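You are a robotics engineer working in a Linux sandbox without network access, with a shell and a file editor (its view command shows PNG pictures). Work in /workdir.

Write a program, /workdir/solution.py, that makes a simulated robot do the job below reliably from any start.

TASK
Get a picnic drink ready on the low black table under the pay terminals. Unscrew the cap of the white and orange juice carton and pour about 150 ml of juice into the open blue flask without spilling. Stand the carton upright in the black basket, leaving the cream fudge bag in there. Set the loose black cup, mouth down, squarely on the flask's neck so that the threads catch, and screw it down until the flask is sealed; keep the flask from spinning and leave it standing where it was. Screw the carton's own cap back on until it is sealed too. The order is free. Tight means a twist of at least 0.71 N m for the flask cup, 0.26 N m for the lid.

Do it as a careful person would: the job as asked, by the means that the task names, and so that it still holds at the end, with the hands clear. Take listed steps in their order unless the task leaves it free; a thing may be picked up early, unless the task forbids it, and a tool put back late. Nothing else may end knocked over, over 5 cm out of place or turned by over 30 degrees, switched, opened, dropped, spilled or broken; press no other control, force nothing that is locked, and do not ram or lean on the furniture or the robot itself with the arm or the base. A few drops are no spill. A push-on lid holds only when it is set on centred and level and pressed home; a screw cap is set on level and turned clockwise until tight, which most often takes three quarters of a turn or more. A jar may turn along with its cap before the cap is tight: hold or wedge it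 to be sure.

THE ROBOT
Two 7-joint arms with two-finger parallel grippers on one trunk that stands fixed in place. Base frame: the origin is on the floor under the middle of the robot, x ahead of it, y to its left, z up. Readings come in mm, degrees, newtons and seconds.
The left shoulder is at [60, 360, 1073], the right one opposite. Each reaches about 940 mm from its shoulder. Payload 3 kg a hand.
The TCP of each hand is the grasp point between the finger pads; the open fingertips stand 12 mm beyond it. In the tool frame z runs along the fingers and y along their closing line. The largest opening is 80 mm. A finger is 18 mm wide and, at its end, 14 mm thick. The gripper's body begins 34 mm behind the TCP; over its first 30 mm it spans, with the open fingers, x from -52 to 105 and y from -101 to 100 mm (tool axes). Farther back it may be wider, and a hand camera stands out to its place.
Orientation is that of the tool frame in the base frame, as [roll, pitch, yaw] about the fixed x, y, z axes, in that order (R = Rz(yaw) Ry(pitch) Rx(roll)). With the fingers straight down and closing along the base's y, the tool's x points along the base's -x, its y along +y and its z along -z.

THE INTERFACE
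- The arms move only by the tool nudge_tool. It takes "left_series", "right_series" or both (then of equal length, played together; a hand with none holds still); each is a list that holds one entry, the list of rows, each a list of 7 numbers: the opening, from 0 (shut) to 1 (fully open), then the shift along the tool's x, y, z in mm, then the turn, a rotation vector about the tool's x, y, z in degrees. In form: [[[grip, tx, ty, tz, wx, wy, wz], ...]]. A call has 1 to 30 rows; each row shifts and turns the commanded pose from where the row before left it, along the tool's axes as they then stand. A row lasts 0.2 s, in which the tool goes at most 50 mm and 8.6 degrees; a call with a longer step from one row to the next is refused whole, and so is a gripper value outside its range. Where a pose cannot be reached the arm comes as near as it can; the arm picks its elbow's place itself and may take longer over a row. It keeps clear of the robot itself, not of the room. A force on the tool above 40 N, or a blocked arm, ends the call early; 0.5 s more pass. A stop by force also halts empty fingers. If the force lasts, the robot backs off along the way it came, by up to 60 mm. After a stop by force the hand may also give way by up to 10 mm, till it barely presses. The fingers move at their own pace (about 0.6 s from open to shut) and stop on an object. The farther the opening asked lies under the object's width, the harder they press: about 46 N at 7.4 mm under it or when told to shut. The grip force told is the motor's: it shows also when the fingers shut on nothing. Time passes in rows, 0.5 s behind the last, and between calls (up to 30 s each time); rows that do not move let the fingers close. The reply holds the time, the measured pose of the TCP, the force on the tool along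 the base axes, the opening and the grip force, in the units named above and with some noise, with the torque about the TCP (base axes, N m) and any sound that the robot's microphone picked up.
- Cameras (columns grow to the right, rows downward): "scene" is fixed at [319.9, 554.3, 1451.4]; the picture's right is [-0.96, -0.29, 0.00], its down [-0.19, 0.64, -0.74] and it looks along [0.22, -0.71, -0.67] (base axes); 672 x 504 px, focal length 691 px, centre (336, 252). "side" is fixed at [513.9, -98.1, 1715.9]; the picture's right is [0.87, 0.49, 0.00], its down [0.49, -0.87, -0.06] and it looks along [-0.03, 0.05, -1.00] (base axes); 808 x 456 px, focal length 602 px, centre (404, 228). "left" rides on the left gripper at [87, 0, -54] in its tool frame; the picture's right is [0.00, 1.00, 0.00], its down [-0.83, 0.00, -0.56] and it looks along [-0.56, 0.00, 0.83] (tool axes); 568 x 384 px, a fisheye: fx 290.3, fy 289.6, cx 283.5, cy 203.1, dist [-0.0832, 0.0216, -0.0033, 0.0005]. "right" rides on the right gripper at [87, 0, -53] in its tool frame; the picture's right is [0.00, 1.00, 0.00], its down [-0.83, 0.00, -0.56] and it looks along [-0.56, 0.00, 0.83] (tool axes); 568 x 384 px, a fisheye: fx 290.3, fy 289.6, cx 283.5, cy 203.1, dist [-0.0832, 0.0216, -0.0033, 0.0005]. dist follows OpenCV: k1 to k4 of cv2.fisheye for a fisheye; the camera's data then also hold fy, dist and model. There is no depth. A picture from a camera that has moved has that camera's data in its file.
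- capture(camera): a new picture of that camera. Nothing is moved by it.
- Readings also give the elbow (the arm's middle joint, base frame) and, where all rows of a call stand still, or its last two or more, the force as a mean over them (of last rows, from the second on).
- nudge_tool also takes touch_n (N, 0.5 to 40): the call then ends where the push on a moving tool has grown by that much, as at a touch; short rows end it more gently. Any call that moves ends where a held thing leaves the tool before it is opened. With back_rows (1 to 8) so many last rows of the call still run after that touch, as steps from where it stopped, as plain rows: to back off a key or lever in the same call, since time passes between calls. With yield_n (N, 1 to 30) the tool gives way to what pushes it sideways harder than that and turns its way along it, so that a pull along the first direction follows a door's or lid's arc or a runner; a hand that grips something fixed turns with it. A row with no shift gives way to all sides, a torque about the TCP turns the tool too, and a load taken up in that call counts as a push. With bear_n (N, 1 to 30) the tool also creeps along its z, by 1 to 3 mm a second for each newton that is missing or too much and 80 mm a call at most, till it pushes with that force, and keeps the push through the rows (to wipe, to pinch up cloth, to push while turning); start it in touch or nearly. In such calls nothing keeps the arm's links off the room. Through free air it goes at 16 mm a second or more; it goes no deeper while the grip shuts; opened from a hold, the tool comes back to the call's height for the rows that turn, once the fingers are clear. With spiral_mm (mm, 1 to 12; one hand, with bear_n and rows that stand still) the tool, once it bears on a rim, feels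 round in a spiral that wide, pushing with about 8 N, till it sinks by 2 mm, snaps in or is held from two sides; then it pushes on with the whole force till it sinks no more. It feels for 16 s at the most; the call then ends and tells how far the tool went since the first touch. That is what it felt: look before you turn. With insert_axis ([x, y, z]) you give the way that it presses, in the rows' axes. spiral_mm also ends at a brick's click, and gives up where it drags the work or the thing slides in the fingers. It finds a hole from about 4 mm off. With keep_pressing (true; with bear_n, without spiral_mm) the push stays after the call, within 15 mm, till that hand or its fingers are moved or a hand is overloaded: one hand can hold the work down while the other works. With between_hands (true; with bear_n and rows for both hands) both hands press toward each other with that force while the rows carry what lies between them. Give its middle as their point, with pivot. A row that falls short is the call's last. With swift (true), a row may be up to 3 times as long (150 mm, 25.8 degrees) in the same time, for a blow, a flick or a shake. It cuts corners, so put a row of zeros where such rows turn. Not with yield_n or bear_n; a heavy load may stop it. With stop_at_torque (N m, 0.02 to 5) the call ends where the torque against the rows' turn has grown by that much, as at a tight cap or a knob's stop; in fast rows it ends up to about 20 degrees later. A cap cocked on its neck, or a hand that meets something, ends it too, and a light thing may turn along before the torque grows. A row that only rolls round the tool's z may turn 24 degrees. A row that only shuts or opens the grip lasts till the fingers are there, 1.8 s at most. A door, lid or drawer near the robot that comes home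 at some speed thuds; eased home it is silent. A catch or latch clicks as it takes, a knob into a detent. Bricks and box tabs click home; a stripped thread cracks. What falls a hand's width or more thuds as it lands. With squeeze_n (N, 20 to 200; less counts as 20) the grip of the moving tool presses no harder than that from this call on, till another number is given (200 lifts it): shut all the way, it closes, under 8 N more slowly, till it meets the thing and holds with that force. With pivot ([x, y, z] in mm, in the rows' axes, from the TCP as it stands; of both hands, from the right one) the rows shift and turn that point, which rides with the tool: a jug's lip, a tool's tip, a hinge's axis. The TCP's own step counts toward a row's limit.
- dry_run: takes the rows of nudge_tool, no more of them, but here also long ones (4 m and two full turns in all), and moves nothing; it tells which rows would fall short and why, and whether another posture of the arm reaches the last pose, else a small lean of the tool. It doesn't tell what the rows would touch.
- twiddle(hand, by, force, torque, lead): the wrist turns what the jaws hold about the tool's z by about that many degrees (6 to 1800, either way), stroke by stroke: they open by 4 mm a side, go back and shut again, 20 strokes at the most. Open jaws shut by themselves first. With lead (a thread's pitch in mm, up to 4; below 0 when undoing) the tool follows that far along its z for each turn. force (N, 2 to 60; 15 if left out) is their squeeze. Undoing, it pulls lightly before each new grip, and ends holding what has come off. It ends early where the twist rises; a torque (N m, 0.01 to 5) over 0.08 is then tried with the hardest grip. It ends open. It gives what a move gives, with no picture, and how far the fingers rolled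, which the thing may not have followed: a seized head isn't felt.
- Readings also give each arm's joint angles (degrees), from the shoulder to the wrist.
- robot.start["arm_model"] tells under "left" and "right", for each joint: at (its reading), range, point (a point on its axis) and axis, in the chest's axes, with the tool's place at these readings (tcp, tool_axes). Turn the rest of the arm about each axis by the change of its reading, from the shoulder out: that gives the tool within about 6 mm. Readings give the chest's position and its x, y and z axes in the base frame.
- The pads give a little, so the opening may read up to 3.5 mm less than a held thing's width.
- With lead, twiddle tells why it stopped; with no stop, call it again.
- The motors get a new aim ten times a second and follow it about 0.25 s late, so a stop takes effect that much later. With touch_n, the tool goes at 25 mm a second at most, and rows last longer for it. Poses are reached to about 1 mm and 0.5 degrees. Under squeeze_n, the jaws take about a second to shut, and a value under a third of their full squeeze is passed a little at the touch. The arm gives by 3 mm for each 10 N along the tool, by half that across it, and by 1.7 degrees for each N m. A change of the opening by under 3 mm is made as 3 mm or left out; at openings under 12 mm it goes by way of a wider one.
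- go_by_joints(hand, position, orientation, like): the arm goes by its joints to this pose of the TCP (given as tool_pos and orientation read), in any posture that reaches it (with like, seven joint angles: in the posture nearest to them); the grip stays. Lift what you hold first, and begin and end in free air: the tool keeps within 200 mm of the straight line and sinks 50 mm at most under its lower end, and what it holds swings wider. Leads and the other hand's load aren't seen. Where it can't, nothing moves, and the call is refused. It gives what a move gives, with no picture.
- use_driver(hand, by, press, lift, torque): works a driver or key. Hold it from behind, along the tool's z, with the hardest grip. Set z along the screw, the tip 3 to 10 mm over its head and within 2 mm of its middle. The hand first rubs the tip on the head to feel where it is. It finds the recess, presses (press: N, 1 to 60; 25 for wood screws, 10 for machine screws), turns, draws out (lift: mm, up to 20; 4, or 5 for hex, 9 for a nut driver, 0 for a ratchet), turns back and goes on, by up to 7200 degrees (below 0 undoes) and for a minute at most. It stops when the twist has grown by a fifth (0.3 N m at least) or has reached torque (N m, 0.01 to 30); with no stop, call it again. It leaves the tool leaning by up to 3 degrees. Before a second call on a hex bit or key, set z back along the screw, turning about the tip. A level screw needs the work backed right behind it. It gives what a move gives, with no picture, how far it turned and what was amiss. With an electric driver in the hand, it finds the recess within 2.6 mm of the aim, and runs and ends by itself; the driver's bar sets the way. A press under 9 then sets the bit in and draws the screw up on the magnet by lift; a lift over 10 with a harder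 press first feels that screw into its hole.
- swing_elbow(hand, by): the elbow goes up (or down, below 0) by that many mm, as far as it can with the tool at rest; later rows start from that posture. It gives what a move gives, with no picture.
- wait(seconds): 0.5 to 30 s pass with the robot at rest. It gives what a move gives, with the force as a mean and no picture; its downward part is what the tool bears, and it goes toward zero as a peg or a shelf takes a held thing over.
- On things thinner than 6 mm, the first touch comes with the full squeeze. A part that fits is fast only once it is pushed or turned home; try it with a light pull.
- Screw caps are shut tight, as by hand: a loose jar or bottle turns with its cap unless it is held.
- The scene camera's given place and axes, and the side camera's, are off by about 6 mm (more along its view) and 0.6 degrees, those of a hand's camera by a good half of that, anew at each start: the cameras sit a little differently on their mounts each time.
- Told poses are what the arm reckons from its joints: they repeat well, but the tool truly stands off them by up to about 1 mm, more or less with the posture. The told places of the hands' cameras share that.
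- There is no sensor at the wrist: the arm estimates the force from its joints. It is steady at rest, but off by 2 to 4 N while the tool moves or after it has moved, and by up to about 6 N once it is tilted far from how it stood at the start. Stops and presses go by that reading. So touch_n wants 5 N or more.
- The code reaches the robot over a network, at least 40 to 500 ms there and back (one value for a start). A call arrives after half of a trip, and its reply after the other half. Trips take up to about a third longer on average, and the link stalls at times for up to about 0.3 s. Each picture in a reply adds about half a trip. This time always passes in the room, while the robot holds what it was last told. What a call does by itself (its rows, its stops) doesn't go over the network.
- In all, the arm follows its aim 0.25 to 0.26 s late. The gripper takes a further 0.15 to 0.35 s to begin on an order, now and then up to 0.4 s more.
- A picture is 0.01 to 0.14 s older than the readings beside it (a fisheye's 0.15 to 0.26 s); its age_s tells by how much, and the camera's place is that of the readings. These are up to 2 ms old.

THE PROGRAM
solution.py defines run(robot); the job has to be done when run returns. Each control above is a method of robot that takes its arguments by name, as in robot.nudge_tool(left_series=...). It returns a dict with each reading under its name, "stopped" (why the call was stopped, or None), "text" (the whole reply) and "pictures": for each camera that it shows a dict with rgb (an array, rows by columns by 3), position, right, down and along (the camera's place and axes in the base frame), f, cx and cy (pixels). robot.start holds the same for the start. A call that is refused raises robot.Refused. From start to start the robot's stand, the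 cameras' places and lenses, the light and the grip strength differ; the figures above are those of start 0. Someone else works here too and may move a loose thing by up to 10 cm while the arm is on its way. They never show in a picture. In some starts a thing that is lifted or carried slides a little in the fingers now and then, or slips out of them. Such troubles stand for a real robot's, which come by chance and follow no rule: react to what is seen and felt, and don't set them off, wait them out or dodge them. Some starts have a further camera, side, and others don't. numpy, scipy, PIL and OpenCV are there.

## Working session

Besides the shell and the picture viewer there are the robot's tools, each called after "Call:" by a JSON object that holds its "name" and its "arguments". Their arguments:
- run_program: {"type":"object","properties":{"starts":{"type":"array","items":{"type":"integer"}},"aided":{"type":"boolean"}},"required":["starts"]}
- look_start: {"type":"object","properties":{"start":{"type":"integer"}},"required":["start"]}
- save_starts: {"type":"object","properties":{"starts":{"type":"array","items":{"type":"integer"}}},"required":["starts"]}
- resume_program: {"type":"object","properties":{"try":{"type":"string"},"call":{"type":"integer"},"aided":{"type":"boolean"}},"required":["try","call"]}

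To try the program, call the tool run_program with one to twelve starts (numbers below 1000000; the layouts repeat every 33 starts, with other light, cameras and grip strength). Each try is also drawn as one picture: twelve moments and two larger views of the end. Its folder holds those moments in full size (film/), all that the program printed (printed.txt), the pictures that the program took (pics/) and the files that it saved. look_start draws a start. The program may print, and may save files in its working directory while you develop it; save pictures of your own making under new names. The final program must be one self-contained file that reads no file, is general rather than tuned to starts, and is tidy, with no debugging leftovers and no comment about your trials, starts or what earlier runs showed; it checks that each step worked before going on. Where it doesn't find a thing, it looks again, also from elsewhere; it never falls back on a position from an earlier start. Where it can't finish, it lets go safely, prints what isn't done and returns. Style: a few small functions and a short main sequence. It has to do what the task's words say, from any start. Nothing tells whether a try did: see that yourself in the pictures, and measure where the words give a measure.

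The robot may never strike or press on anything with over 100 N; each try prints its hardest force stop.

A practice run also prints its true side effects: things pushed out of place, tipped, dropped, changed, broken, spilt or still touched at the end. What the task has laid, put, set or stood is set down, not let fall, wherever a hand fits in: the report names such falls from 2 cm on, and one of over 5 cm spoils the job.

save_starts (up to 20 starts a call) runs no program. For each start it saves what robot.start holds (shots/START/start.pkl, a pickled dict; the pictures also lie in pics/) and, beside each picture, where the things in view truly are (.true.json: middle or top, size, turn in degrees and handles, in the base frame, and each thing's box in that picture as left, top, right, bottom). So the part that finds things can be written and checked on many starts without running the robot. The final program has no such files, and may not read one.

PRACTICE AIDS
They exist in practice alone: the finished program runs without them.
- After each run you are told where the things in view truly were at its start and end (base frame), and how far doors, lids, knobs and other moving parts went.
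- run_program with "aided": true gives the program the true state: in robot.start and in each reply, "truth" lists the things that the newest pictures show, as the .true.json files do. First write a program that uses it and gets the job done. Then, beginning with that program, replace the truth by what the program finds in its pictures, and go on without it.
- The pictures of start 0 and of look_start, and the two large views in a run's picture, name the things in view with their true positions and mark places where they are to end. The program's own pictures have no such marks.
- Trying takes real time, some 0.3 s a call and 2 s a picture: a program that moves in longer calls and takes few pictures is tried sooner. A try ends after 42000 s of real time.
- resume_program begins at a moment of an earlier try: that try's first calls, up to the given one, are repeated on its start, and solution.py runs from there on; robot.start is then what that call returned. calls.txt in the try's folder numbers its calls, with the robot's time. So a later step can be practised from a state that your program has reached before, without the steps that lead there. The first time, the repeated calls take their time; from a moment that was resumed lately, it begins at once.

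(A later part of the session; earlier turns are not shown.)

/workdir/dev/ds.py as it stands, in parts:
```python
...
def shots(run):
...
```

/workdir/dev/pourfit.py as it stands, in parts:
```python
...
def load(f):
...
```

```bash
cd /workdir; cat dev/ev.py; cat dev/v1.py; cat dev/v2.py; cat dev/ds.py; cat dev/poursim.py; cat dev/pourfit.py; ls runs; ls runs/011_start5 runs/011_start5/pics | head -120
```

```text
from f_vis import *
from ds import *
import geo, pickle, time, functools
np.set_printoptions(precision=2,suppress=True,linewidth=200)
def tool(r,h):
    T=np.eye(4); T[:3,:3]=Rotation.from_euler('xyz',r[h+'_orientation'],degrees=True).as_matrix(); T[:3,3]=r[h+'_tool_pos']; return T
@functools.cache
def mends(st):
    d=geo.start(st); return {h:calibrate(d['pictures'][h],tool(d,h),d[h+'_grip_width'])[1] for h in('left','right')}
@functools.cache
def SS(st): return shots(f'011_start{st}')
def first(st,name):
    return truepose([s for s in SS(st) if any(name in k for k in s['known'] if 'ring' not in k)][0],name)
def shot(st,tag,cam):
    g=[s for s in SS(st) if s['tag']==tag and s['cam']==cam]; return g[0] if g else None
def view(st,tag,cam): return View(pic(shot(st,tag,cam)),mends(st)[cam])
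def truepose(s,name):
    if name=='basket':
        t=[t for t in s['truth'] if 'basket' in t['name']][0]; return frame([*t.get('centre',t.get('top'))[:2],556],[0,0,-104.2])
    t=s['known'][dict(carton='juice carton',lid='lid',flask='vacuum flask',cup='flask cup')[name]]
    h=dict(carton=233,lid=11,flask=253,cup=66.4)[name]; z=(t['centre'][2]*2+sum(t['foot_top_z']))/4-h/2
    return frame([*t['centre'][:2],556 if abs(z-556)<.8 else z],[0,0,t['yaw']])
def err(T,T0,sym=180): return np.r_[T[:3,3]-T0[:3,3],(heading(T[:3,0])-heading(T0[:3,0])+sym/2)%sym-sym/2 if sym else 0]
from ev import *
def around(T,half,size,turns=(0,)):
    return [frame(s)@T@frame(turn=a*Z) for s in box(half,size) for a in turns]
STAND=(10,10,1,.3,.3,10)
for st in range(5,17):
    V=[view(st,'survey',h) for h in('left','right')]; s=shot(st,'survey','right'); t=[time.time()]
    qf,F=locate(V,flask_shape,around(frame((600,0,600)),(150,300,150),150),(75,75,75),37,(10,10,10,.3,.3,1)); t.append(time.time())
    mid=frame((600,0,F[2,3]))
    qc,C=locate(V,carton_shape,around(mid,(160,320,0),160,range(0,180,30)),(80,80,0),13,STAND); t.append(time.time())
    qu,U=locate(V,cup_shape,around(mid,(200,400,0),100),(50,50,0),5,STAND); t.append(time.time())
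    qb,B=locate(V,basket_shape,around(mid,(0,0,0),100,range(0,180,9)),(250,350,0),11,STAND); t.append(time.time())
    print(st,'F %.2f'%qf,err(F,truepose(s,'flask'),0)[:3],'C %.2f'%qc,err(C,truepose(s,'carton')),'U %.2f'%qu,err(U,first(st,'cup'),0)[:3],'B %.2f'%qb,err(B,truepose(s,'basket')),np.diff(t).round(1),flush=True)
from ev import *
import sys
rng=np.random.default_rng(0)
def around(T,half,size,turns=(0,)):
    return [frame(s)@T@frame(turn=a*Z) for s in box(half,size) for a in turns]
capped=lambda eye: carton_shape(eye)+placed(lid_shape,frame(LID_SEAT*Z))(eye)
cupped=lambda eye: body_shape(eye)+placed(cup_shape,frame(CUP_SEAT*Z))(eye)
UPR=(10,10,1,.3,.3,10)
CASES=[('carton850','right','carton',capped,(10,10,4,.3,.3,10),''),('carton765','right','carton',capped,(10,10,4,.3,.3,10),''),('lid870','left','carton',capped,(5,5,2,.5,.5,3),''),('lid830','left','carton',capped,(5,5,2,.5,.5,3),''),
('spout880','left','carton',spout_shape,(5,5,2,.5,.5,3),'lid'),('spout840','left','carton',spout_shape,(5,5,2,.5,.5,3),'lid'),('left carton','right','carton',capped,UPR,''),
('level','right','flask',flask_shape,UPR,''),('carton850','right','flask',flask_shape,UPR,''),('park','left','flask',flask_shape,UPR,''),('up','right','flask',flask_shape,UPR,'carton'),('flask0','right','flask',flask_shape,UPR,'carton'),('tilt55','right','flask',flask_shape,UPR,'carton'),('cup790','right','flask',flask_shape,UPR,'cup'),
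('cup700','right','cup',cup_shape,UPR,''),('cup610','right','cup',cup_shape,UPR,''),('cup700','right','flask',flask_shape,UPR,''),('cup left','right','flask',cupped,UPR,''),('body740','right','flask',cupped,UPR,''),('body655','right','flask',body_shape,UPR,''),('far','left','flask',cupped,UPR,''),('near','left','flask',cupped,UPR,''),
('level','right','basket',basket_shape,UPR,''),('park','left','basket',basket_shape,UPR,''),('basket','left','basket',basket_shape,UPR,'')]
def hidden(st,tag,cam,what):
    v=view(st,tag,cam); s=shot(st,tag,cam)
    if what=='carton':
        h=shot(st,'held','right'); v.hide(carry(tool(s['r'],cam)@inv(tool(h['r'],cam))@truepose(h,'carton'),CARTON_BODY))
    if what=='cup': v.hide(carry(truepose(s,'cup'),CUP_BODY))
    if what=='lid': v.hide(carry(truepose(s,'lid'),LID_BODY))
    return v
if __name__=='__main__':
  for tag,cam,name,shape,spread,hide in CASES:
    if len(sys.argv)>1 and tag not in sys.argv[1:]: continue
    N=[];W=[];G=[];t=np.zeros(2)
    for st in range(5,17):
        s=shot(st,tag,cam)
        if not s or (st==10 and s['r']['time_s']>shot(st,'cup held','right')['r']['time_s']) or (st==9 and tag=='tilt55'): continue
        v=hidden(st,tag,cam,hide); T0=truepose(s,name); sym=180 if name in('carton','basket') else 0; t0=time.time()
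        q,T=locate([v],shape,[frame(rng.uniform(-1,1,3)*[8,8,min(spread[2],3)*.7])@T0@frame(turn=rng.uniform(-2,2)*Z)],(12,12,0),3,spread); N.append(np.r_[q,err(T,T0,sym)]); t[0]+=time.time()-t0; t0=time.time()
        a=rng.uniform(0,6.3); off=np.array([np.cos(a),np.sin(a),0])
        q,T=locate([v],shape,around(frame(off*100)@T0,(80,80,0),80),(40,40,0),4,spread); W.append(np.r_[q,err(T,T0,sym)]); t[1]+=time.time()-t0
        G.append(locate([v],shape,[g for g in around(T0,(80,80,0),80) if norm(g[:3,3]-T0[:3,3])>1],(40,40,0),4,spread)[0])
    N=np.array(N);W=np.array(W); print(f'{tag:11s}{cam[0]} {name:6s} q {N[:,0].min():.2f}/{np.median(N[:,0]):.2f} false {max(G):.2f}/{np.median(G):.2f} mean',N[:,1:].mean(0),'sd',N[:,1:].std(0),'max %.1f'%abs(N[:,1:4]).max(),'wide bad',(abs(W[:,1:3]).max(1)>5).sum(),(t/len(N)).round(2),flush=True)
import json, glob, numpy as np, cv2
from scipy.spatial.transform import Rotation as Rot
from geo import loadpic
def shots(run):
    d=f'/workdir/runs/{run}'; S=json.load(open(d+'/shots.json'))
    fs=sorted([f for f in glob.glob(d+'/pics/*.png') if '/000_' not in f],key=lambda f:int(f.split('/')[-1].split('_')[0]))
    assert len(fs)==len(S),(len(fs),len(S))
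    known={}
    for s,f in zip(S,fs):
        s['file']=f
        for t in s.get('truth',[]):
            if 'centre' in t: known[t['name']]=t
        s['T']={t['name']:t for t in s.get('truth',[]) if 'centre' in t}; s['known']=dict(known)
        for h in('left','right'):
            s[h]=(np.array(s['r'][h+'_tool_pos']),Rot.from_euler('xyz',s['r'][h+'_orientation'],degrees=True).as_matrix())
    return S
def pic(s):
    p=loadpic(s['file'])
    for k in('position','right','down','along'): p[k]=np.array(p[k],float)
    return p
def get(run,tag,cam=None): return [s for s in shots(run) if s['tag']==tag and cam in(None,s['cam'])]
import numpy as np
def veq(t):
    # volume kept at tilt t (deg), carton 66x66x215, lip 22 above lower wall, 14 beyond top
    u=np.linspace(0,215,200); s,c=np.sin(np.radians(t)),np.cos(np.radians(t))
    d=np.clip(22+(u+14)*c/s,0,66); return d.mean()*215*66/1000
class W:
    def __init__(s,V,trip,k,rng): s.V=s.V0=V; s.trip=trip; s.k=k; s.rng=rng; s.t=0; s.plan=[(0,60)]; s.bias=0; s.q=0; s.flow=0; s.qmax=0
    def tilt(s): return np.interp(s.t-0.25,*zip(*s.plan))
    def run(s,T):
        v=[]
        for i in range(max(1,int(round(T/0.02)))):
            E=max(0,s.V-veq(s.tilt())); q=s.k*5.5*(E/62)**1.9; s.q+=(q-s.q)*0.1; s.V-=s.q*0.02; s.t+=0.02; v.append(s.V); s.flow+=0.02*(s.q>0.5); s.qmax=max(s.qmax,s.q)
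        return np.mean(v)
    def net(s): s.run(s.trip/2*(1+s.rng.exponential(0.25))+(s.rng.random()<0.03)*0.3)
    def nudge(s,tilts):
        s.net(); s.plan.append((s.t,s.plan[-1][1])); s.plan+=[(s.t+0.2*(i+1),a) for i,a in enumerate(tilts)]
        s.run(0.2*len(tilts)+0.5); s.bias=s.rng.normal(0,50); t=s.t; s.net(); return t
    def wait(s,T):
        s.net(); v=s.run(T); t=s.t; s.net(); return t,-v+s.bias+s.rng.normal(0,1.0)
def control(w,STEP=3,LOW=10):
    tilt,poured,rate,since=60,0,0,0; n=0
    while tilt<125:
        tilt+=np.clip((150-poured)/40,0.7,STEP); n+=1
        t=w.nudge([tilt])-0.25; poured+=rate*(t-since); log=[w.wait(.5)]; base=None
        while True:
            log.append(w.wait(.5)); (t1,v1)=log[-1]
            old=[e for e in log if e[0]<t1-0.9]
            if not old: continue
            t0,v0=old[-1]; rate=max(0,(v1-v0)/(t1-t0)); since=t1-0.25; cycle=t1-log[-2][0]
            if base is None:
                if rate<1.5 and poured<10: poured=rate=0; break
                base=poured+1.1*rate*(log[0][0]-0.25-t)-log[0][1]
            poured=base+v1; left=150-poured
            delay=left/max(rate,.1)-(cycle+0.25)
            if delay<cycle or left<5:
                k=int(np.clip(round(delay/0.2),0,8)); w.nudge([tilt]*k+list(tilt-4*np.arange(1,12))); return n,tilt
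            if rate<LOW and left>rate*(3*cycle+1.5)*1.2: break
    return n,tilt
rng=np.random.default_rng(0)
for STEP,LOW in((3,10),(4,12),(3,14)):
  print(STEP,LOW)
  for trip in(0.04,0.25,0.5):
    out=[]
    for i in range(25):
        w=W(rng.uniform(250,750),trip,rng.uniform(0.7,1.5),rng); n,t=control(w,STEP,LOW); out.append((w.V0-w.V,w.flow,w.qmax,n,t))
    o=np.array(out); print(trip,'poured %.0f sd %.1f [%.0f %.0f]'%(o[:,0].mean(),o[:,0].std(),o[:,0].min(),o[:,0].max()),'flow s %.1f max %.1f'%(o[:,1].mean(),o[:,1].max()),'qmax %.0f %.0f'%(o[:,2].mean(),o[:,2].max()),'tilt',o[:,4].max().round())
import numpy as np, sys, glob
from scipy.optimize import least_squares
def load(f):
    ev=[]; 
    for l in open(f):
        a=l.split()
        if not a: continue
        if a[0]=='N': ev.append(dict(tilt=float(a[1]),t=float(a[2]),f=float(a[5])/0.0102,m=[]))
        elif a[0]=='M': ev[-1]['m'].append((float(a[2]),float(a[5])/0.0102))
        elif a[0]=='BACK': back=(int(a[1]),float(a[2]))
    return ev,back
def veq(t):
    u=np.linspace(0,215,200); s,c=np.sin(np.radians(t)),np.cos(np.radians(t))
    return np.clip(22+(u+14)*c/s,0,66).mean()*215*66/1000
TT=np.arange(60,125,.25); VV=np.array([veq(t) for t in TT])
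def sim(ev,back,V0,k,n,sc,lag):
    ev=[e for e in ev if e['tilt']>80]; plan=[(0,79)]
    for e in ev: plan+=[(e['t']-0.7+.25,plan[-1][1]),(e['t']-0.5+.25,e['tilt'])]
    trip=np.median([e['m'][1][0]-e['m'][0][0] for e in ev])-1.0
    tb=back[1]+trip+0.2*back[0]+.25; plan+=[(tb,plan[-1][1]),(tb+1.6,plan[-1][1]-32)]
    T=np.arange(ev[0]['t']-1,tb+2,0.05); eq=sc*np.interp(np.interp(T,*zip(*plan)),TT,VV); V=V0*sc; out=[]
    for q in eq:
        V-=0.05*k*(max(0,V-q)/62)**n; out.append(V0*sc-V)
    res=[]
    for e in ev:
        m=np.array(e['m']); r=m[:,1]-np.interp(m[:,0]-lag,T,out); res+=list(r-r.mean())
    return np.array(res),out[-1]
if __name__=='__main__':
    fs=sorted(glob.glob('/workdir/runs/011_*/printed.txt'),key=lambda f:int(f.split('start')[1].split('/')[0])); D=[load(f) for f in fs]
    for lag in(0.25,0.5,0.75):
        def res(x): return np.concatenate([sim(*d,x[3+i],x[0],x[1],x[2],lag)[0] for i,d in enumerate(D)])
        r=least_squares(res,[5.5,1.9,1]+[300]*len(D),x_scale=[1,.1,.1]+[10]*len(D),loss='soft_l1',diff_step=1e-3); x=r.x
        print(lag,x[:3].round(2),'rms',res(x).std().round(2),'V0',(x[3:]*x[2]).round())
        print('   poured',[round(sim(*d,x[3+i],x[0],x[1],x[2],lag)[1]) for i,d in enumerate(D)])
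    for i,d in enumerate(D): print(i+5,sim(*d,x[3+i],x[0],x[1],x[2],lag)[0].round().astype(int))
003_start0
004_start1
005_start0
006_start0
007_start0
008_start0
009_start0
010_start3
010_start4
011_start10
011_start11
011_start12
011_start13
011_start14
011_start15
011_start16
011_start5
011_start6
011_start7
011_start8
011_start9
runs/011_start5:
calls.txt
film
film.png
pics
printed.txt
shots.json
solution.py

runs/011_start5/pics:
000_left.json
000_left.png
000_right.json
000_right.png
000_scene.json
000_scene.png
000_side.json
000_side.png
002_left.json
002_left.png
003_right.json
003_right.png
004_scene.json
004_scene.png
006_right.json
006_right.png
009_right.json
009_right.png
011_right.json
011_right.png
013_right.json
013_right.png
016_right.json
016_right.png
018_left.json
018_left.png
020_left.json
020_left.png
024_left.json
024_left.png
028_left.json
028_left.png
032_left.json
032_left.png
034_left.json
034_left.png
038_right.json
038_right.png
040_right.json
040_right.png
042_right.json
042_right.png
043_left.json
043_left.png
061_right.json
061_right.png
063_right.json
063_right.png
064_left.json
064_left.png
114_right.json
114_right.png
115_left.json
115_left.png
134_right.json
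134_right.png
135_left.json
135_left.png
137_left.json
137_left.png
138_right.json
138_right.png
142_right.json
142_right.png
143_left.json
143_left.png
145_left.json
145_left.png
147_left.json
147_left.png
150_left.json
150_left.png
152_right.json
152_right.png
156_right.json
156_right.png
157_left.json
157_left.png
160_right.json
160_right.png
163_right.json
163_right.png
165_right.json
165_right.png
169_right.json
169_right.png
172_right.json
172_right.png
174_right.json
174_right.png
176_right.json
176_right.png
179_right.json
179_right.png
182_right.json
182_right.png
184_right.json
184_right.png
186_right.json
186_right.png
189_right.json
189_right.png
192_left.json
192_left.png
194_left.json
194_left.png
203_left.json
203_left.png
211_left.json
211_left.png
```

```bash
cd /workdir; cat runs/011_start5/printed.txt | cut -c1-230 | grep -v '^M \|^N ' | head -150; python3 - <<'E'
import json
S=json.load(open('/workdir/runs/011_start5/shots.json'))
print([(s['tag'],s['cam'][0]) for s in S])
print(S[2]['truth'])
E
```

```text
WALL start 07:24:42
8.8 look right p[484.7 129.9 849.6] o[9.4, -89.9, 170.3] q[  72.   43.   -8.  113. -110.   76.  -21.] f[-5.8 -1.2 -1. ] m[-0.06  0.12  0.48] w79.9 gf0.0 stop=None
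10.3 look right p[513.2 130.1 765.1] o[-39.5, -89.7, -140.3] q[  70.   57.   -8.  102. -112.   76.  -16.] f[-6.   0.8  0.2] m[-0.06  0.26  0.48] w79.9 gf0.1 stop=None
14.5 held right p[560.9 130.1 700.2] o[166.1, -89.6, 14.0] q[  65.   70.   -9.   88. -114.   72.  -17.] f[-5.5 -0.5 -1.5] m[ 0.31 -0.11  0.39] w65.6 gf23.9 stop=None
20.4  left p[570.6 130.1 791.2] o[179.9, -0.3, 120.0] q[ 16.  30.   8. 124.  -9.  27. -29.] f[-1.1  0.5  0.9] m[-0.36  0.    0.36] w38.4 gf0.1 stop=None
21.6 cap left p[570.4 130.  791.3] o[-180.0, -0.3, 120.0] q[ 16.  30.   8. 124.  -9.  27. -29.] f[-1.   0.2  1.3] m[-0.35  0.02  0.34] w26.2 gf64.3 stop=None
21.6  right p[560.9 130.2 700.2] o[163.1, -89.6, 17.0] q[  65.   70.   -9.   88. -114.   72.  -17.] f[-4.6  0.4 -0.3] m[0.21 0.06 0.37] w65.6 gf23.9 stop=None
   >> fingers rolled: -351.0 / strokes: 4 / stopped: it has come off its thread and is still held
53.4 twiddle left p[569.9 130.6 799.8] o[179.9, -0.3, -60.1] q[ 65.  37. -39. 122.  42.  35. 116.] f[0.7 0.7 0.1] m[-0.26  0.24 -0.03] w26.2 gf25.1 stop=it has come off its thread and is still held
55.9  left p[569.7 130.9 893.2] o[179.9, -0.3, -60.1] q[ 86.  36. -63. 123.  44.  49. 115.] f[-0.6  0.7 -1.1] m[-0.11  0.07  0.05] w25.8 gf62.1 stop=None
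unroll 179.89905357482476 146.2
60.9 park left p[591.4 370.9 930.8] o[-155.8, 6.2, 165.6] q[ 33.  15. -42. 126.  43.  56. -53.] f[ 1.8 -0.5  1.1] m[-0.05  0.08  0.18] w25.8 gf61.8 stop=None
62.3 before lift right p[560.4 130.3 700.2] o[173.2, -89.6, 6.9] q[  65.   70.   -9.   88. -114.   72.  -17.] f[-6.6 -0.3 -1.4] m[0.11 0.   0.27] w65.6 gf24.0 stop=None
63.6 lift right p[561.3 130.3 715.6] o[166.3, -89.4, 13.8] q[  66.   67.   -9.   90. -114.   72.  -17.] f[-5.3  0.4 -6.3] m[0.11 0.06 0.41] w65.6 gf24.5 stop=None
65.3 up right p[560.1 129.9 824.2] o[162.3, -89.4, 17.7] q[  67.   51.  -11.  103. -114.   69.  -21.] f[-5.9  0.4 -5.4] m[0.07 0.07 0.34] w65.6 gf24.2 stop=None
WEIGH -4.764 0.48 [np.float64(-5.0), np.float64(-4.6), np.float64(-5.4), np.float64(-4.3), np.float64(-4.3), np.float64(-4.0), np.float64(-3.9), np.float64(-5.5), np.float64(-5.1), np.float64(-5.0), np.float64(-4.6), np.float64(-5
82.8  right p[629.3 -38.3 813. ] o[-89.9, -35.3, -100.4] q[  55.   48.  -12.  113. -120.   72.   42.] f[-5.3  0.8 -4. ] m[-0.37  0.44  0.35] w65.6 gf24.5 stop=None
   T {'name': 'juice carton', 'centre': [643.0, -17.0, 796.0], 'yaw': 169.0, 'tilt': 55, 'foot_top_z': [701.0, 891.0]}
  poured 4 rate 1.6
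  poured 12 rate 2.7
  poured 42 rate 11.4
  poured 56 rate 12.5
  poured 65 rate 8.2
  poured 96 rate 9.8
  poured 107 rate 9.8
  poured 115 rate 7.1
  poured 121 rate 4.9
  poured 126 rate 4.5
  poured 131 rate 4.1
  poured 137 rate 5.3
  poured 142 rate 4.1
BACK 3 126.5
   T {'name': 'juice carton', 'centre': [641.0, -27.0, 809.0], 'yaw': 170.0, 'tilt': 64, 'foot_top_z': [726.0, 891.0]}
133.8  right p[588.3  12.7 829.8] o[-62.1, -89.9, -127.9] q[  63.   46.  -14.  113. -112.   72.  -16.] f[-5.7 -0.4 -3.2] m[0.1  0.02 0.49] w65.6 gf23.4 stop=None
WEIGH -3.629 0.46 [np.float64(-2.9), np.float64(-2.5), np.float64(-4.0), np.float64(-3.6), np.float64(-3.8), np.float64(-3.7), np.float64(-3.4), np.float64(-3.4), np.float64(-3.7), np.float64(-4.4), np.float64(-3.8), np.float64(-4
147.6  right p[688.1  71.5 808.7] o[-155.3, -89.6, -31.8] q[  56.   60.  -14.   87. -115.   63.  -24.] f[-5.7 -0.8 -3.9] m[0.01 0.04 0.45] w65.6 gf23.7 stop=None
   T {'name': 'juice carton', 'centre': [697.0, 70.0, 781.0], 'yaw': 173.0, 'tilt': 0, 'foot_top_z': [664.0, 897.0]}
149.6  right p[689.7  70.1 717.9] o[-140.2, -89.7, -46.9] q[  54.   74.  -12.   76. -114.   65.  -22.] f[-5.7 -0.9 -2.8] m[-0.02  0.27  0.59] w65.6 gf24.4 stop=None
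   >> stopped in row 12 (right hand): the force on the tool changed by as much as was asked; the commanded pose now lies on the row's line, as far along as the tool got
152.6 down right p[689.3  70.3 704.8] o[-158.8, -89.6, -28.3] q[  54.   76.  -12.   73. -114.   65.  -22.] f[-6.   0.5 -3.8] m[-0.16  0.23  0.46] w65.6 gf24.1 stop=stopped in row 12 (right hand): the force on the tool changed by a
   T {'name': 'lid', 'centre': [698.0, 69.0, 875.0], 'yaw': -10.0, 'tilt': 0, 'foot_top_z': [869.0, 880.0]}
   T {'name': 'juice carton', 'centre': [699.0, 69.0, 676.0], 'yaw': 173.0, 'tilt': 0, 'foot_top_z': [559.0, 793.0]}
155.8  left p[699.2  69.4 879.5] o[180.0, 0.2, 119.9] q[ 48.  44. -30.  89.  25.  54. -50.] f[0.2 1.3 0.2] m[-0.45  0.07  0.18] w25.8 gf62.2 stop=None
158.3  left p[699.2  69.3 808.8] o[179.9, 0.1, 119.9] q[ 46.  50. -26.  88.  27.  48. -50.] f[-0.1 -0.2  1.5] m[-0.12  0.21  0.17] w25.8 gf62.4 stop=None
160.3 bear left p[699.5  69.3 803. ] o[180.0, 0.2, 119.8] q[ 45.  51. -26.  88.  27.  47. -51.] f[-2.6  2.   6.6] m[-0.37  0.18  0.08] w25.8 gf61.8 stop=None
160.3  right p[689.6  70.2 704.8] o[-156.3, -89.5, -30.8] q[  54.   76.  -12.   73. -114.   65.  -22.] f[-4.  -1.2 -1.9] m[-0.11  0.45  0.55] w65.6 gf24.2 stop=None
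   >> fingers rolled: 354.0 / strokes: 6 / stopped: the twist at the wrist rose to the torque asked for
206.9 twiddle left p[698.8  68.2 796.5] o[-179.7, -0.4, 97.1] q[ 28.  48.  -4.  88.   4.  44. -60.] f[ 0.1  0.3 -0.7] m[-0.43  0.1   0.11] w41.1 gf0.0 stop=the twist at the wrist rose to the torque asked for
206.9  right p[689.   70.1 704.5] o[141.9, -89.5, 31.0] q[  54.   76.  -12.   73. -114.   65.  -22.] f[-6.2  0.  -3.2] m[-0.09  0.08  0.55] w65.6 gf24.3 stop=the twist at the wrist rose to the torque asked for
   T {'name': 'lid', 'centre': [699.0, 69.0, 791.0], 'yaw': 75.0, 'tilt': 0, 'foot_top_z': [785.0, 796.0]}
   T {'name': 'juice carton', 'centre': [699.0, 69.0, 676.0], 'yaw': 173.0, 'tilt': 0, 'foot_top_z': [560.0, 793.0]}
215.8 look right p[444.3 -58.9 734.2] o[-179.7, -68.2, -30.0] q[ 58.  43.  -1. 126. -88.  67. -13.] f[-4.6  1.5 -1.5] m[-0.03 -0.09  0.46] w79.6 gf0.1 stop=None
217.5 look right p[469.1 -72.1 631.8] o[179.4, -68.0, -29.8] q[ 56.  60.  -3. 113. -91.  65.  -8.] f[-5.  -0.2 -0.2] m[-0.14 -0.03  0.78] w79.6 gf0.0 stop=None
219.3  right p[510.6 -96.  603.6] o[179.3, -67.9, -29.7] q[ 53.  65.  -6. 107. -95.  62.  -8.] f[-5.1  0.  -0.1] m[0.08 0.03 0.63] w79.6 gf0.0 stop=None
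221.0 cup right p[510.4 -96.3 603.6] o[179.3, -67.9, -29.7] q[ 53.  65.  -6. 107. -95.  62.  -8.] f[-5.3 -0.6  0.4] m[0.14 0.04 0.68] w72.1 gf31.5 stop=None
   T {'name': 'flask cup', 'centre': [517.0, -100.0, 589.0], 'yaw': 180.0, 'tilt': 0, 'foot_top_z': [556.0, 622.0]}
224.0  right p[514.9 -85.2 789.5] o[179.2, -67.8, -29.6] q[ 54.  35.  -6. 127. -92.  62. -20.] f[-3.9 -0.5 -1. ] m[-0.14  0.12  0.43] w72.1 gf31.4 stop=None
   T {'name': 'flask cup', 'centre': [521.0, -89.0, 774.0], 'yaw': 180.0, 'tilt': 0, 'foot_top_z': [741.0, 808.0]}
   T {'name': 'flask cup', 'centre': [620.0, -144.0, 849.0], 'yaw': 180.0, 'tilt': 0, 'foot_top_z': [816.0, 882.0]}
   T {'name': 'vacuum flask', 'centre': [619.0, -145.0, 682.0], 'yaw': 180.0, 'tilt': 0, 'foot_top_z': [556.0, 809.0]}
227.5  right p[ 613.1 -139.8  864.5] o[179.3, -67.9, -29.6] q[ 46.  28. -12. 124. -99.  54. -29.] f[-5.7 -0.6 -0.4] m[-0.2  -0.08  0.6 ] w72.1 gf30.6 stop=None
   >> stopped in row 30 (right hand): the force on the tool changed by as much as was asked; the commanded pose now lies on the row's line, as far along as the tool got
234.3 cup on right p[ 613.6 -139.8  806.9] o[179.8, -68.1, -30.1] q[  45.   37.  -11.  120. -101.   55.  -23.] f[-4.4 -0.7 -0.4] m[-0.05  0.16  0.87] w72.1 gf30.4 stop=stopped in row 30 (right hand): the force on the tool changed 
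   T {'name': 'flask cup', 'centre': [620.0, -143.0, 791.0], 'yaw': 180.0, 'tilt': 0, 'foot_top_z': [758.0, 825.0]}
   T {'name': 'flask cup', 'centre': [620.0, -143.0, 791.0], 'yaw': 180.0, 'tilt': 0, 'foot_top_z': [758.0, 825.0]}
242.9  right p[ 612.3 -141.8  656. ] o[-162.2, -90.0, -22.8] q[  51.   68.  -14.  110. -129.   78.    7.] f[-6.3 -1.5 -1. ] m[-0.06  0.04  0.69] w79.9 gf0.0 stop=None
244.7 body right p[ 612.3 -141.7  656.1] o[-160.4, -89.9, -24.6] q[  52.   68.  -14.  110. -129.   78.    7.] f[-6.9 -0.9  0. ] m[-0.02  0.08  0.65] w72.8 gf63.8 stop=None
248.3  left p[619.9  26.6 889.7] o[-179.8, -70.2, -90.0] q[ 25.  34.  -8. 112.  95.  67.  38.] f[ 1.2  0.1 -1.6] m[-0.59  0.14 -0.14] w79.9 gf0.1 stop=None
252.2  left p[ 619.4 -136.   809.7] o[179.1, -69.8, -74.6] q[ 36.  50.   0.  95. 123.  45.  32.] f[ 1.9  0.4 -0.9] m[-0.29  0.15 -0.22] w79.9 gf0.1 stop=None
257.0 stroke 0 left p[ 622.9 -136.4  809.4] o[-179.6, -69.7, -118.5] q[31. 66. -6. 66. 79. 79. 49.] f[ 3.  -1.3  2. ] m[-0.35  0.12 -0.18] w71.4 gf64.5 stop=None
     R [-7.4  1.1  0.3] [-0.04  0.22 -0.1 ] 72.8
265.2 stroke 1 left p[ 622.2 -136.6  807.6] o[179.9, -69.9, -118.3] q[32. 66. -6. 66. 79. 80. 49.] f[2.8 0.3 2.8] m[-0.29  0.31 -0.43] w71.7 gf64.3 stop=None
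     R [-6.7  1.4  1. ] [-0.05  0.22  0.04] 72.8
272.1 stroke 2 left p[ 622.9 -136.6  807.7] o[-179.2, -69.9, -119.2] q[30. 66. -4. 66. 78. 79. 49.] f[ 2.4 -1.1  1.7] m[-0.41  0.14 -0.52] w72.8 gf63.7 stop=None
     R [-6.8 -0.7  0.3] [-0.09  0.22 -0.01] 72.8
   T {'name': 'flask cup', 'centre': [620.0, -142.0, 790.0], 'yaw': 49.0, 'tilt': 0, 'foot_top_z': [757.0, 824.0]}
   T {'name': 'vacuum flask', 'centre': [620.0, -142.0, 682.0], 'yaw': 178.0, 'tilt': 0, 'foot_top_z': [556.0, 809.0]}
280.1 stroke 3 left p[ 623.  -136.5  806.8] o[-179.5, -70.0, -118.5] q[30. 66. -3. 66. 77. 78. 49.] f[ 4.5 -1.8  2.4] m[-0.2  -0.07 -0.25] w71.7 gf64.1 stop=None
     R [-8.5 -1.7  0.5] [-0.22  0.4   0.2 ] 72.8
287.9 stroke 4 left p[ 622.6 -136.3  806.8] o[178.9, -69.8, -117.2] q[29. 66. -1. 66. 76. 78. 50.] f[ 1.3 -0.2  2.7] m[-0.45  0.44 -0.05] w71.4 gf64.1 stop=None
     R [-5.8 -0.1 -1. ] [ 0.09  0.15 -0.23] 72.8
294.8 stroke 5 left p[ 622.6 -137.   805.3] o[-179.4, -70.1, -118.6] q[28. 66.  0. 66. 75. 77. 50.] f[ 3.6 -1.2  2.4] m[-0.49  0.36 -0.23] w72.8 gf63.4 stop=None
     R [-7.1  0.5 -0.1] [-0.14  0.24 -0.1 ] 72.4
   T {'name': 'flask cup', 'centre': [620.0, -142.0, 789.0], 'yaw': -81.0, 'tilt': 0, 'foot_top_z': [755.0, 822.0]}
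   T {'name': 'vacuum flask', 'centre': [620.0, -142.0, 682.0], 'yaw': 177.0, 'tilt': 0, 'foot_top_z': [555.0, 809.0]}
301.9 stroke 6 left p[ 622.9 -136.2  805.8] o[-179.3, -69.8, -118.5] q[27. 66.  1. 66. 74. 76. 50.] f[ 4.4 -1.2  2.5] m[-0.54 -0.28 -0.21] w72.1 gf63.7 stop=None
     R [-7.9  1.1  0.6] [-0.1   0.3  -0.21] 72.4
   >> stopped in row 12 (left hand): the torque grew by the amount asked; the commanded pose is now the measured one
309.1 stroke 7 left p[ 622.6 -136.9  804.4] o[178.5, -69.8, -112.9] q[27. 64.  3. 70. 76. 72. 49.] f[ 3.2 -0.6  0.4] m[-0.54  0.37 -0.5 ] w71.1 gf64.0 stop=stopped in row 12 (left hand): the torque grew by the amount asked; the co
     R [-5.  -0.3 -1.2] [-0.28  0.11  0.27] 72.4
     az -116 L [ 1.5 -0.5  2. ] [-0.32  0.5   0.27] R [-0.24  0.22 -0.58]
     az -118 L [ 0.7 -2.2  3.1] [-0.06  0.7   0.45] R [-0.47  0.19 -0.86]
   >> stopped in row 3 (left hand): the torque grew by the amount asked; the commanded pose is now the measured one
316.7 stroke 8 left p[ 619.  -136.3  804.4] o[-179.1, -70.3, -78.9] q[ 26.  52.  12.  93. 115.  42.  29.] f[ 1.   1.8 -1.6] m[-0.46 -0.16 -0.18] w72.8 gf64.0 stop=stopped in row 3 (left hand): the torque grew by the amount asked; 
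     R [-6.8 -0.2 -1.6] [-0.32  0.23  0.31] 72.4
     az -80 L [0.9 0.3 1.3] [-0.53 -0.35  0.17] R [-0.37  0.1   0.11]
     az -82 L [ 0.7 -0.4  6.2] [-0.53 -0.14  0.8 ] R [-0.23  0.34 -0.79]
     az -84 L [ 0.3 -2.1  8.8] [-0.34 -0.45  1.1 ] R [-0.28  0.2  -0.84]
     az -86 L [ 2.8 -3.7  8.6] [-0.32 -0.3   1.14] R [-0.27  0.25 -0.99]
     az -88 L [ 0.  -0.8 10.8] [-0.52 -0.47  1.14] R [-0.21  0.28 -0.99]
     az -90 L [ 2.4 -3.9 12.9] [-0.47 -0.4   1.2 ] R [-0.25  0.25 -1.13]
   T {'name': 'flask cup', 'centre': [621.0, -143.0, 788.0], 'yaw': -179.0, 'tilt': 0, 'foot_top_z': [754.0, 821.0]}
   T {'name': 'vacuum flask', 'centre': [621.0, -143.0, 682.0], 'yaw': 174.0, 'tilt': 0, 'foot_top_z': [556.0, 809.0]}
327.9  right p[ 612.4 -142.5  656.1] o[177.8, -89.2, -5.0] q[  51.   68.  -14.  110. -127.   77.    6.] f[-5.9  0.2 -0.4] m[0.   0.15 0.51] w79.9 gf0.1 stop=None
   T {'name': 'vacuum flask', 'centre': [621.0, -143.0, 682.0], 'yaw': 174.0, 'tilt': 0, 'foot_top_z': [556.0, 809.0]}
   T {'name': 'vacuum flask', 'centre': [621.0, -143.0, 682.0], 'yaw': 174.0, 'tilt': 0, 'foot_top_z': [556.0, 809.0]}
WALL end 09:02:48 nu2:7 ca2:2 ca2:2 ca2:2 go7:13 ca7:2 nu9:7 ca9:2 nu10:4 ca10:2 nu13:6 ca13:1 nu14:7 ca14:3 nu18:15 ca18:3 nu19:9 ca19:2 nu20:7 nu22:10 ca22:3 tw53:215 nu54:9 ca54:2 nu56:11 nu58:24 ca58:3 nu61:20 ca61:3 wa62:8 nu
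[('survey', 'l'), ('survey', 'r'), ('survey', 's'), ('level', 'r'), ('carton850', 'r'), ('carton765', 'r'), ('around', 'r'), ('held', 'r'), ('lid870', 'l'), ('lid830', 'l'), ('lid792', 'l'), ('off', 'l'), ('spout0', 'l'), ('park', 'l'), ('lift', 'r'), ('up', 'r'), ('flask0', 'r'), ('flask0', 'l'), ('flask0', 'r'), ('tilt55', 'r'), ('tilt55', 'l'), ('poured', 'r'), ('poured', 'l'), ('flask1', 'r'), ('basket', 'l'), ('hover', 'l'), ('hover', 'r'), ('down', 'r'), ('down', 'l'), ('spout880', 'l'), ('spout840', 'l'), ('spout805', 'l'), ('bear', 'r'), ('capped', 'r'), ('capped', 'l'), ('left carton', 'r'), ('cup700', 'r'), ('cup610', 'r'), ('cup held', 'r'), ('cup790', 'r'), ('cup875', 'r'), ('cup864', 'r'), ('cup on', 'r'), ('cup left', 'r'), ('body740', 'r'), ('body655', 'r'), ('body held', 'r'), ('far', 'l'), ('near', 'l'), ('stroke', 'l'), ('stroke', 'l'), ('done', 'l'), ('open', 'r'), ('end', 'r')]
[{'name': 'juice carton', 'centre': [570.0, 130.0, 672.0], 'size': [69.0, 69.0, 233.0], 'yaw': -180.0, 'tilt': 0, 'foot_top_z': [556.0, 789.0]}, {'name': 'vacuum flask', 'centre': [619.0, -145.0, 682.0], 'size': [76.0, 76.0, 253.0], 'yaw': -180.0, 'tilt': 0, 'foot_top_z': [556.0, 809.0]}, {'name': 'black plastic basket', 'top': [693.0, 56.0, 558.0], 'size': [200.0, 90.0], 'yaw': -101.0}, {'name': 'left terminal finish key', 'centre': [616.0, -211.0, 1010.0], 'handles': [[613.0, -210.0, 1011.0]], 'moves': 'slides', 'axis': [0.92, -0.3, -0.26], 'now': -0.0, 'shut_open': [0.0, 3.0]}, {'name': 'left terminal remove key', 'centre': [625.0, -183.0, 1010.0], 'handles': [[622.0, -182.0, 1011.0]], 'moves': 'slides', 'axis': [0.92, -0.3, -0.26], 'now': -0.0, 'shut_open': [0.0, 3.0]}, {'name': 'left terminal cancel key', 'centre': [634.0, -156.0, 1010.0], 'handles': [[632.0, -155.0, 1011.0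]], 'moves': 'slides', 'axis': [0.92, -0.3, -0.26], 'now': -0.0, 'shut_open': [0.0, 3.0]}, {'name': 'right terminal cancel key', 'centre': [531.0, -469.0, 1010.0], 'handles': [[528.0, -468.0, 1011.0]], 'moves': 'slides', 'axis': [0.92, -0.3, -0.26], 'now': -0.0, 'shut_open': [0.0, 3.0]}, {'name': 'lid', 'centre': [570.0, 130.0, 787.0], 'size': [27.0, 27.0, 11.0], 'yaw': -180.0, 'tilt': 0, 'foot_top_z': [781.0, 792.0]}, {'name': 'right terminal remove key', 'centre': [522.0, -497.0, 1010.0], 'handles': [[519.0, -496.0, 1011.0]], 'moves': 'slides', 'axis': [0.92, -0.3, -0.26], 'now': -0.0, 'shut_open': [0.0, 3.0]}, {'name': 'right terminal finish key', 'centre': [513.0, -524.0, 1010.0], 'handles': [[510.0, -523.0, 1011.0]], 'moves': 'slides', 'axis': [0.92, -0.3, -0.26], 'now': -0.0, 'shut_open': [0.0, 3.0]}, {'name': 'flask cup', 'centre': [517.0, -100.0, 589.0], 'size': [74.0, 72.0, 66.0], 'yaw': -180.0, 'tilt': 0, 'foot_top_z': [556.0, 622.0]}]
```

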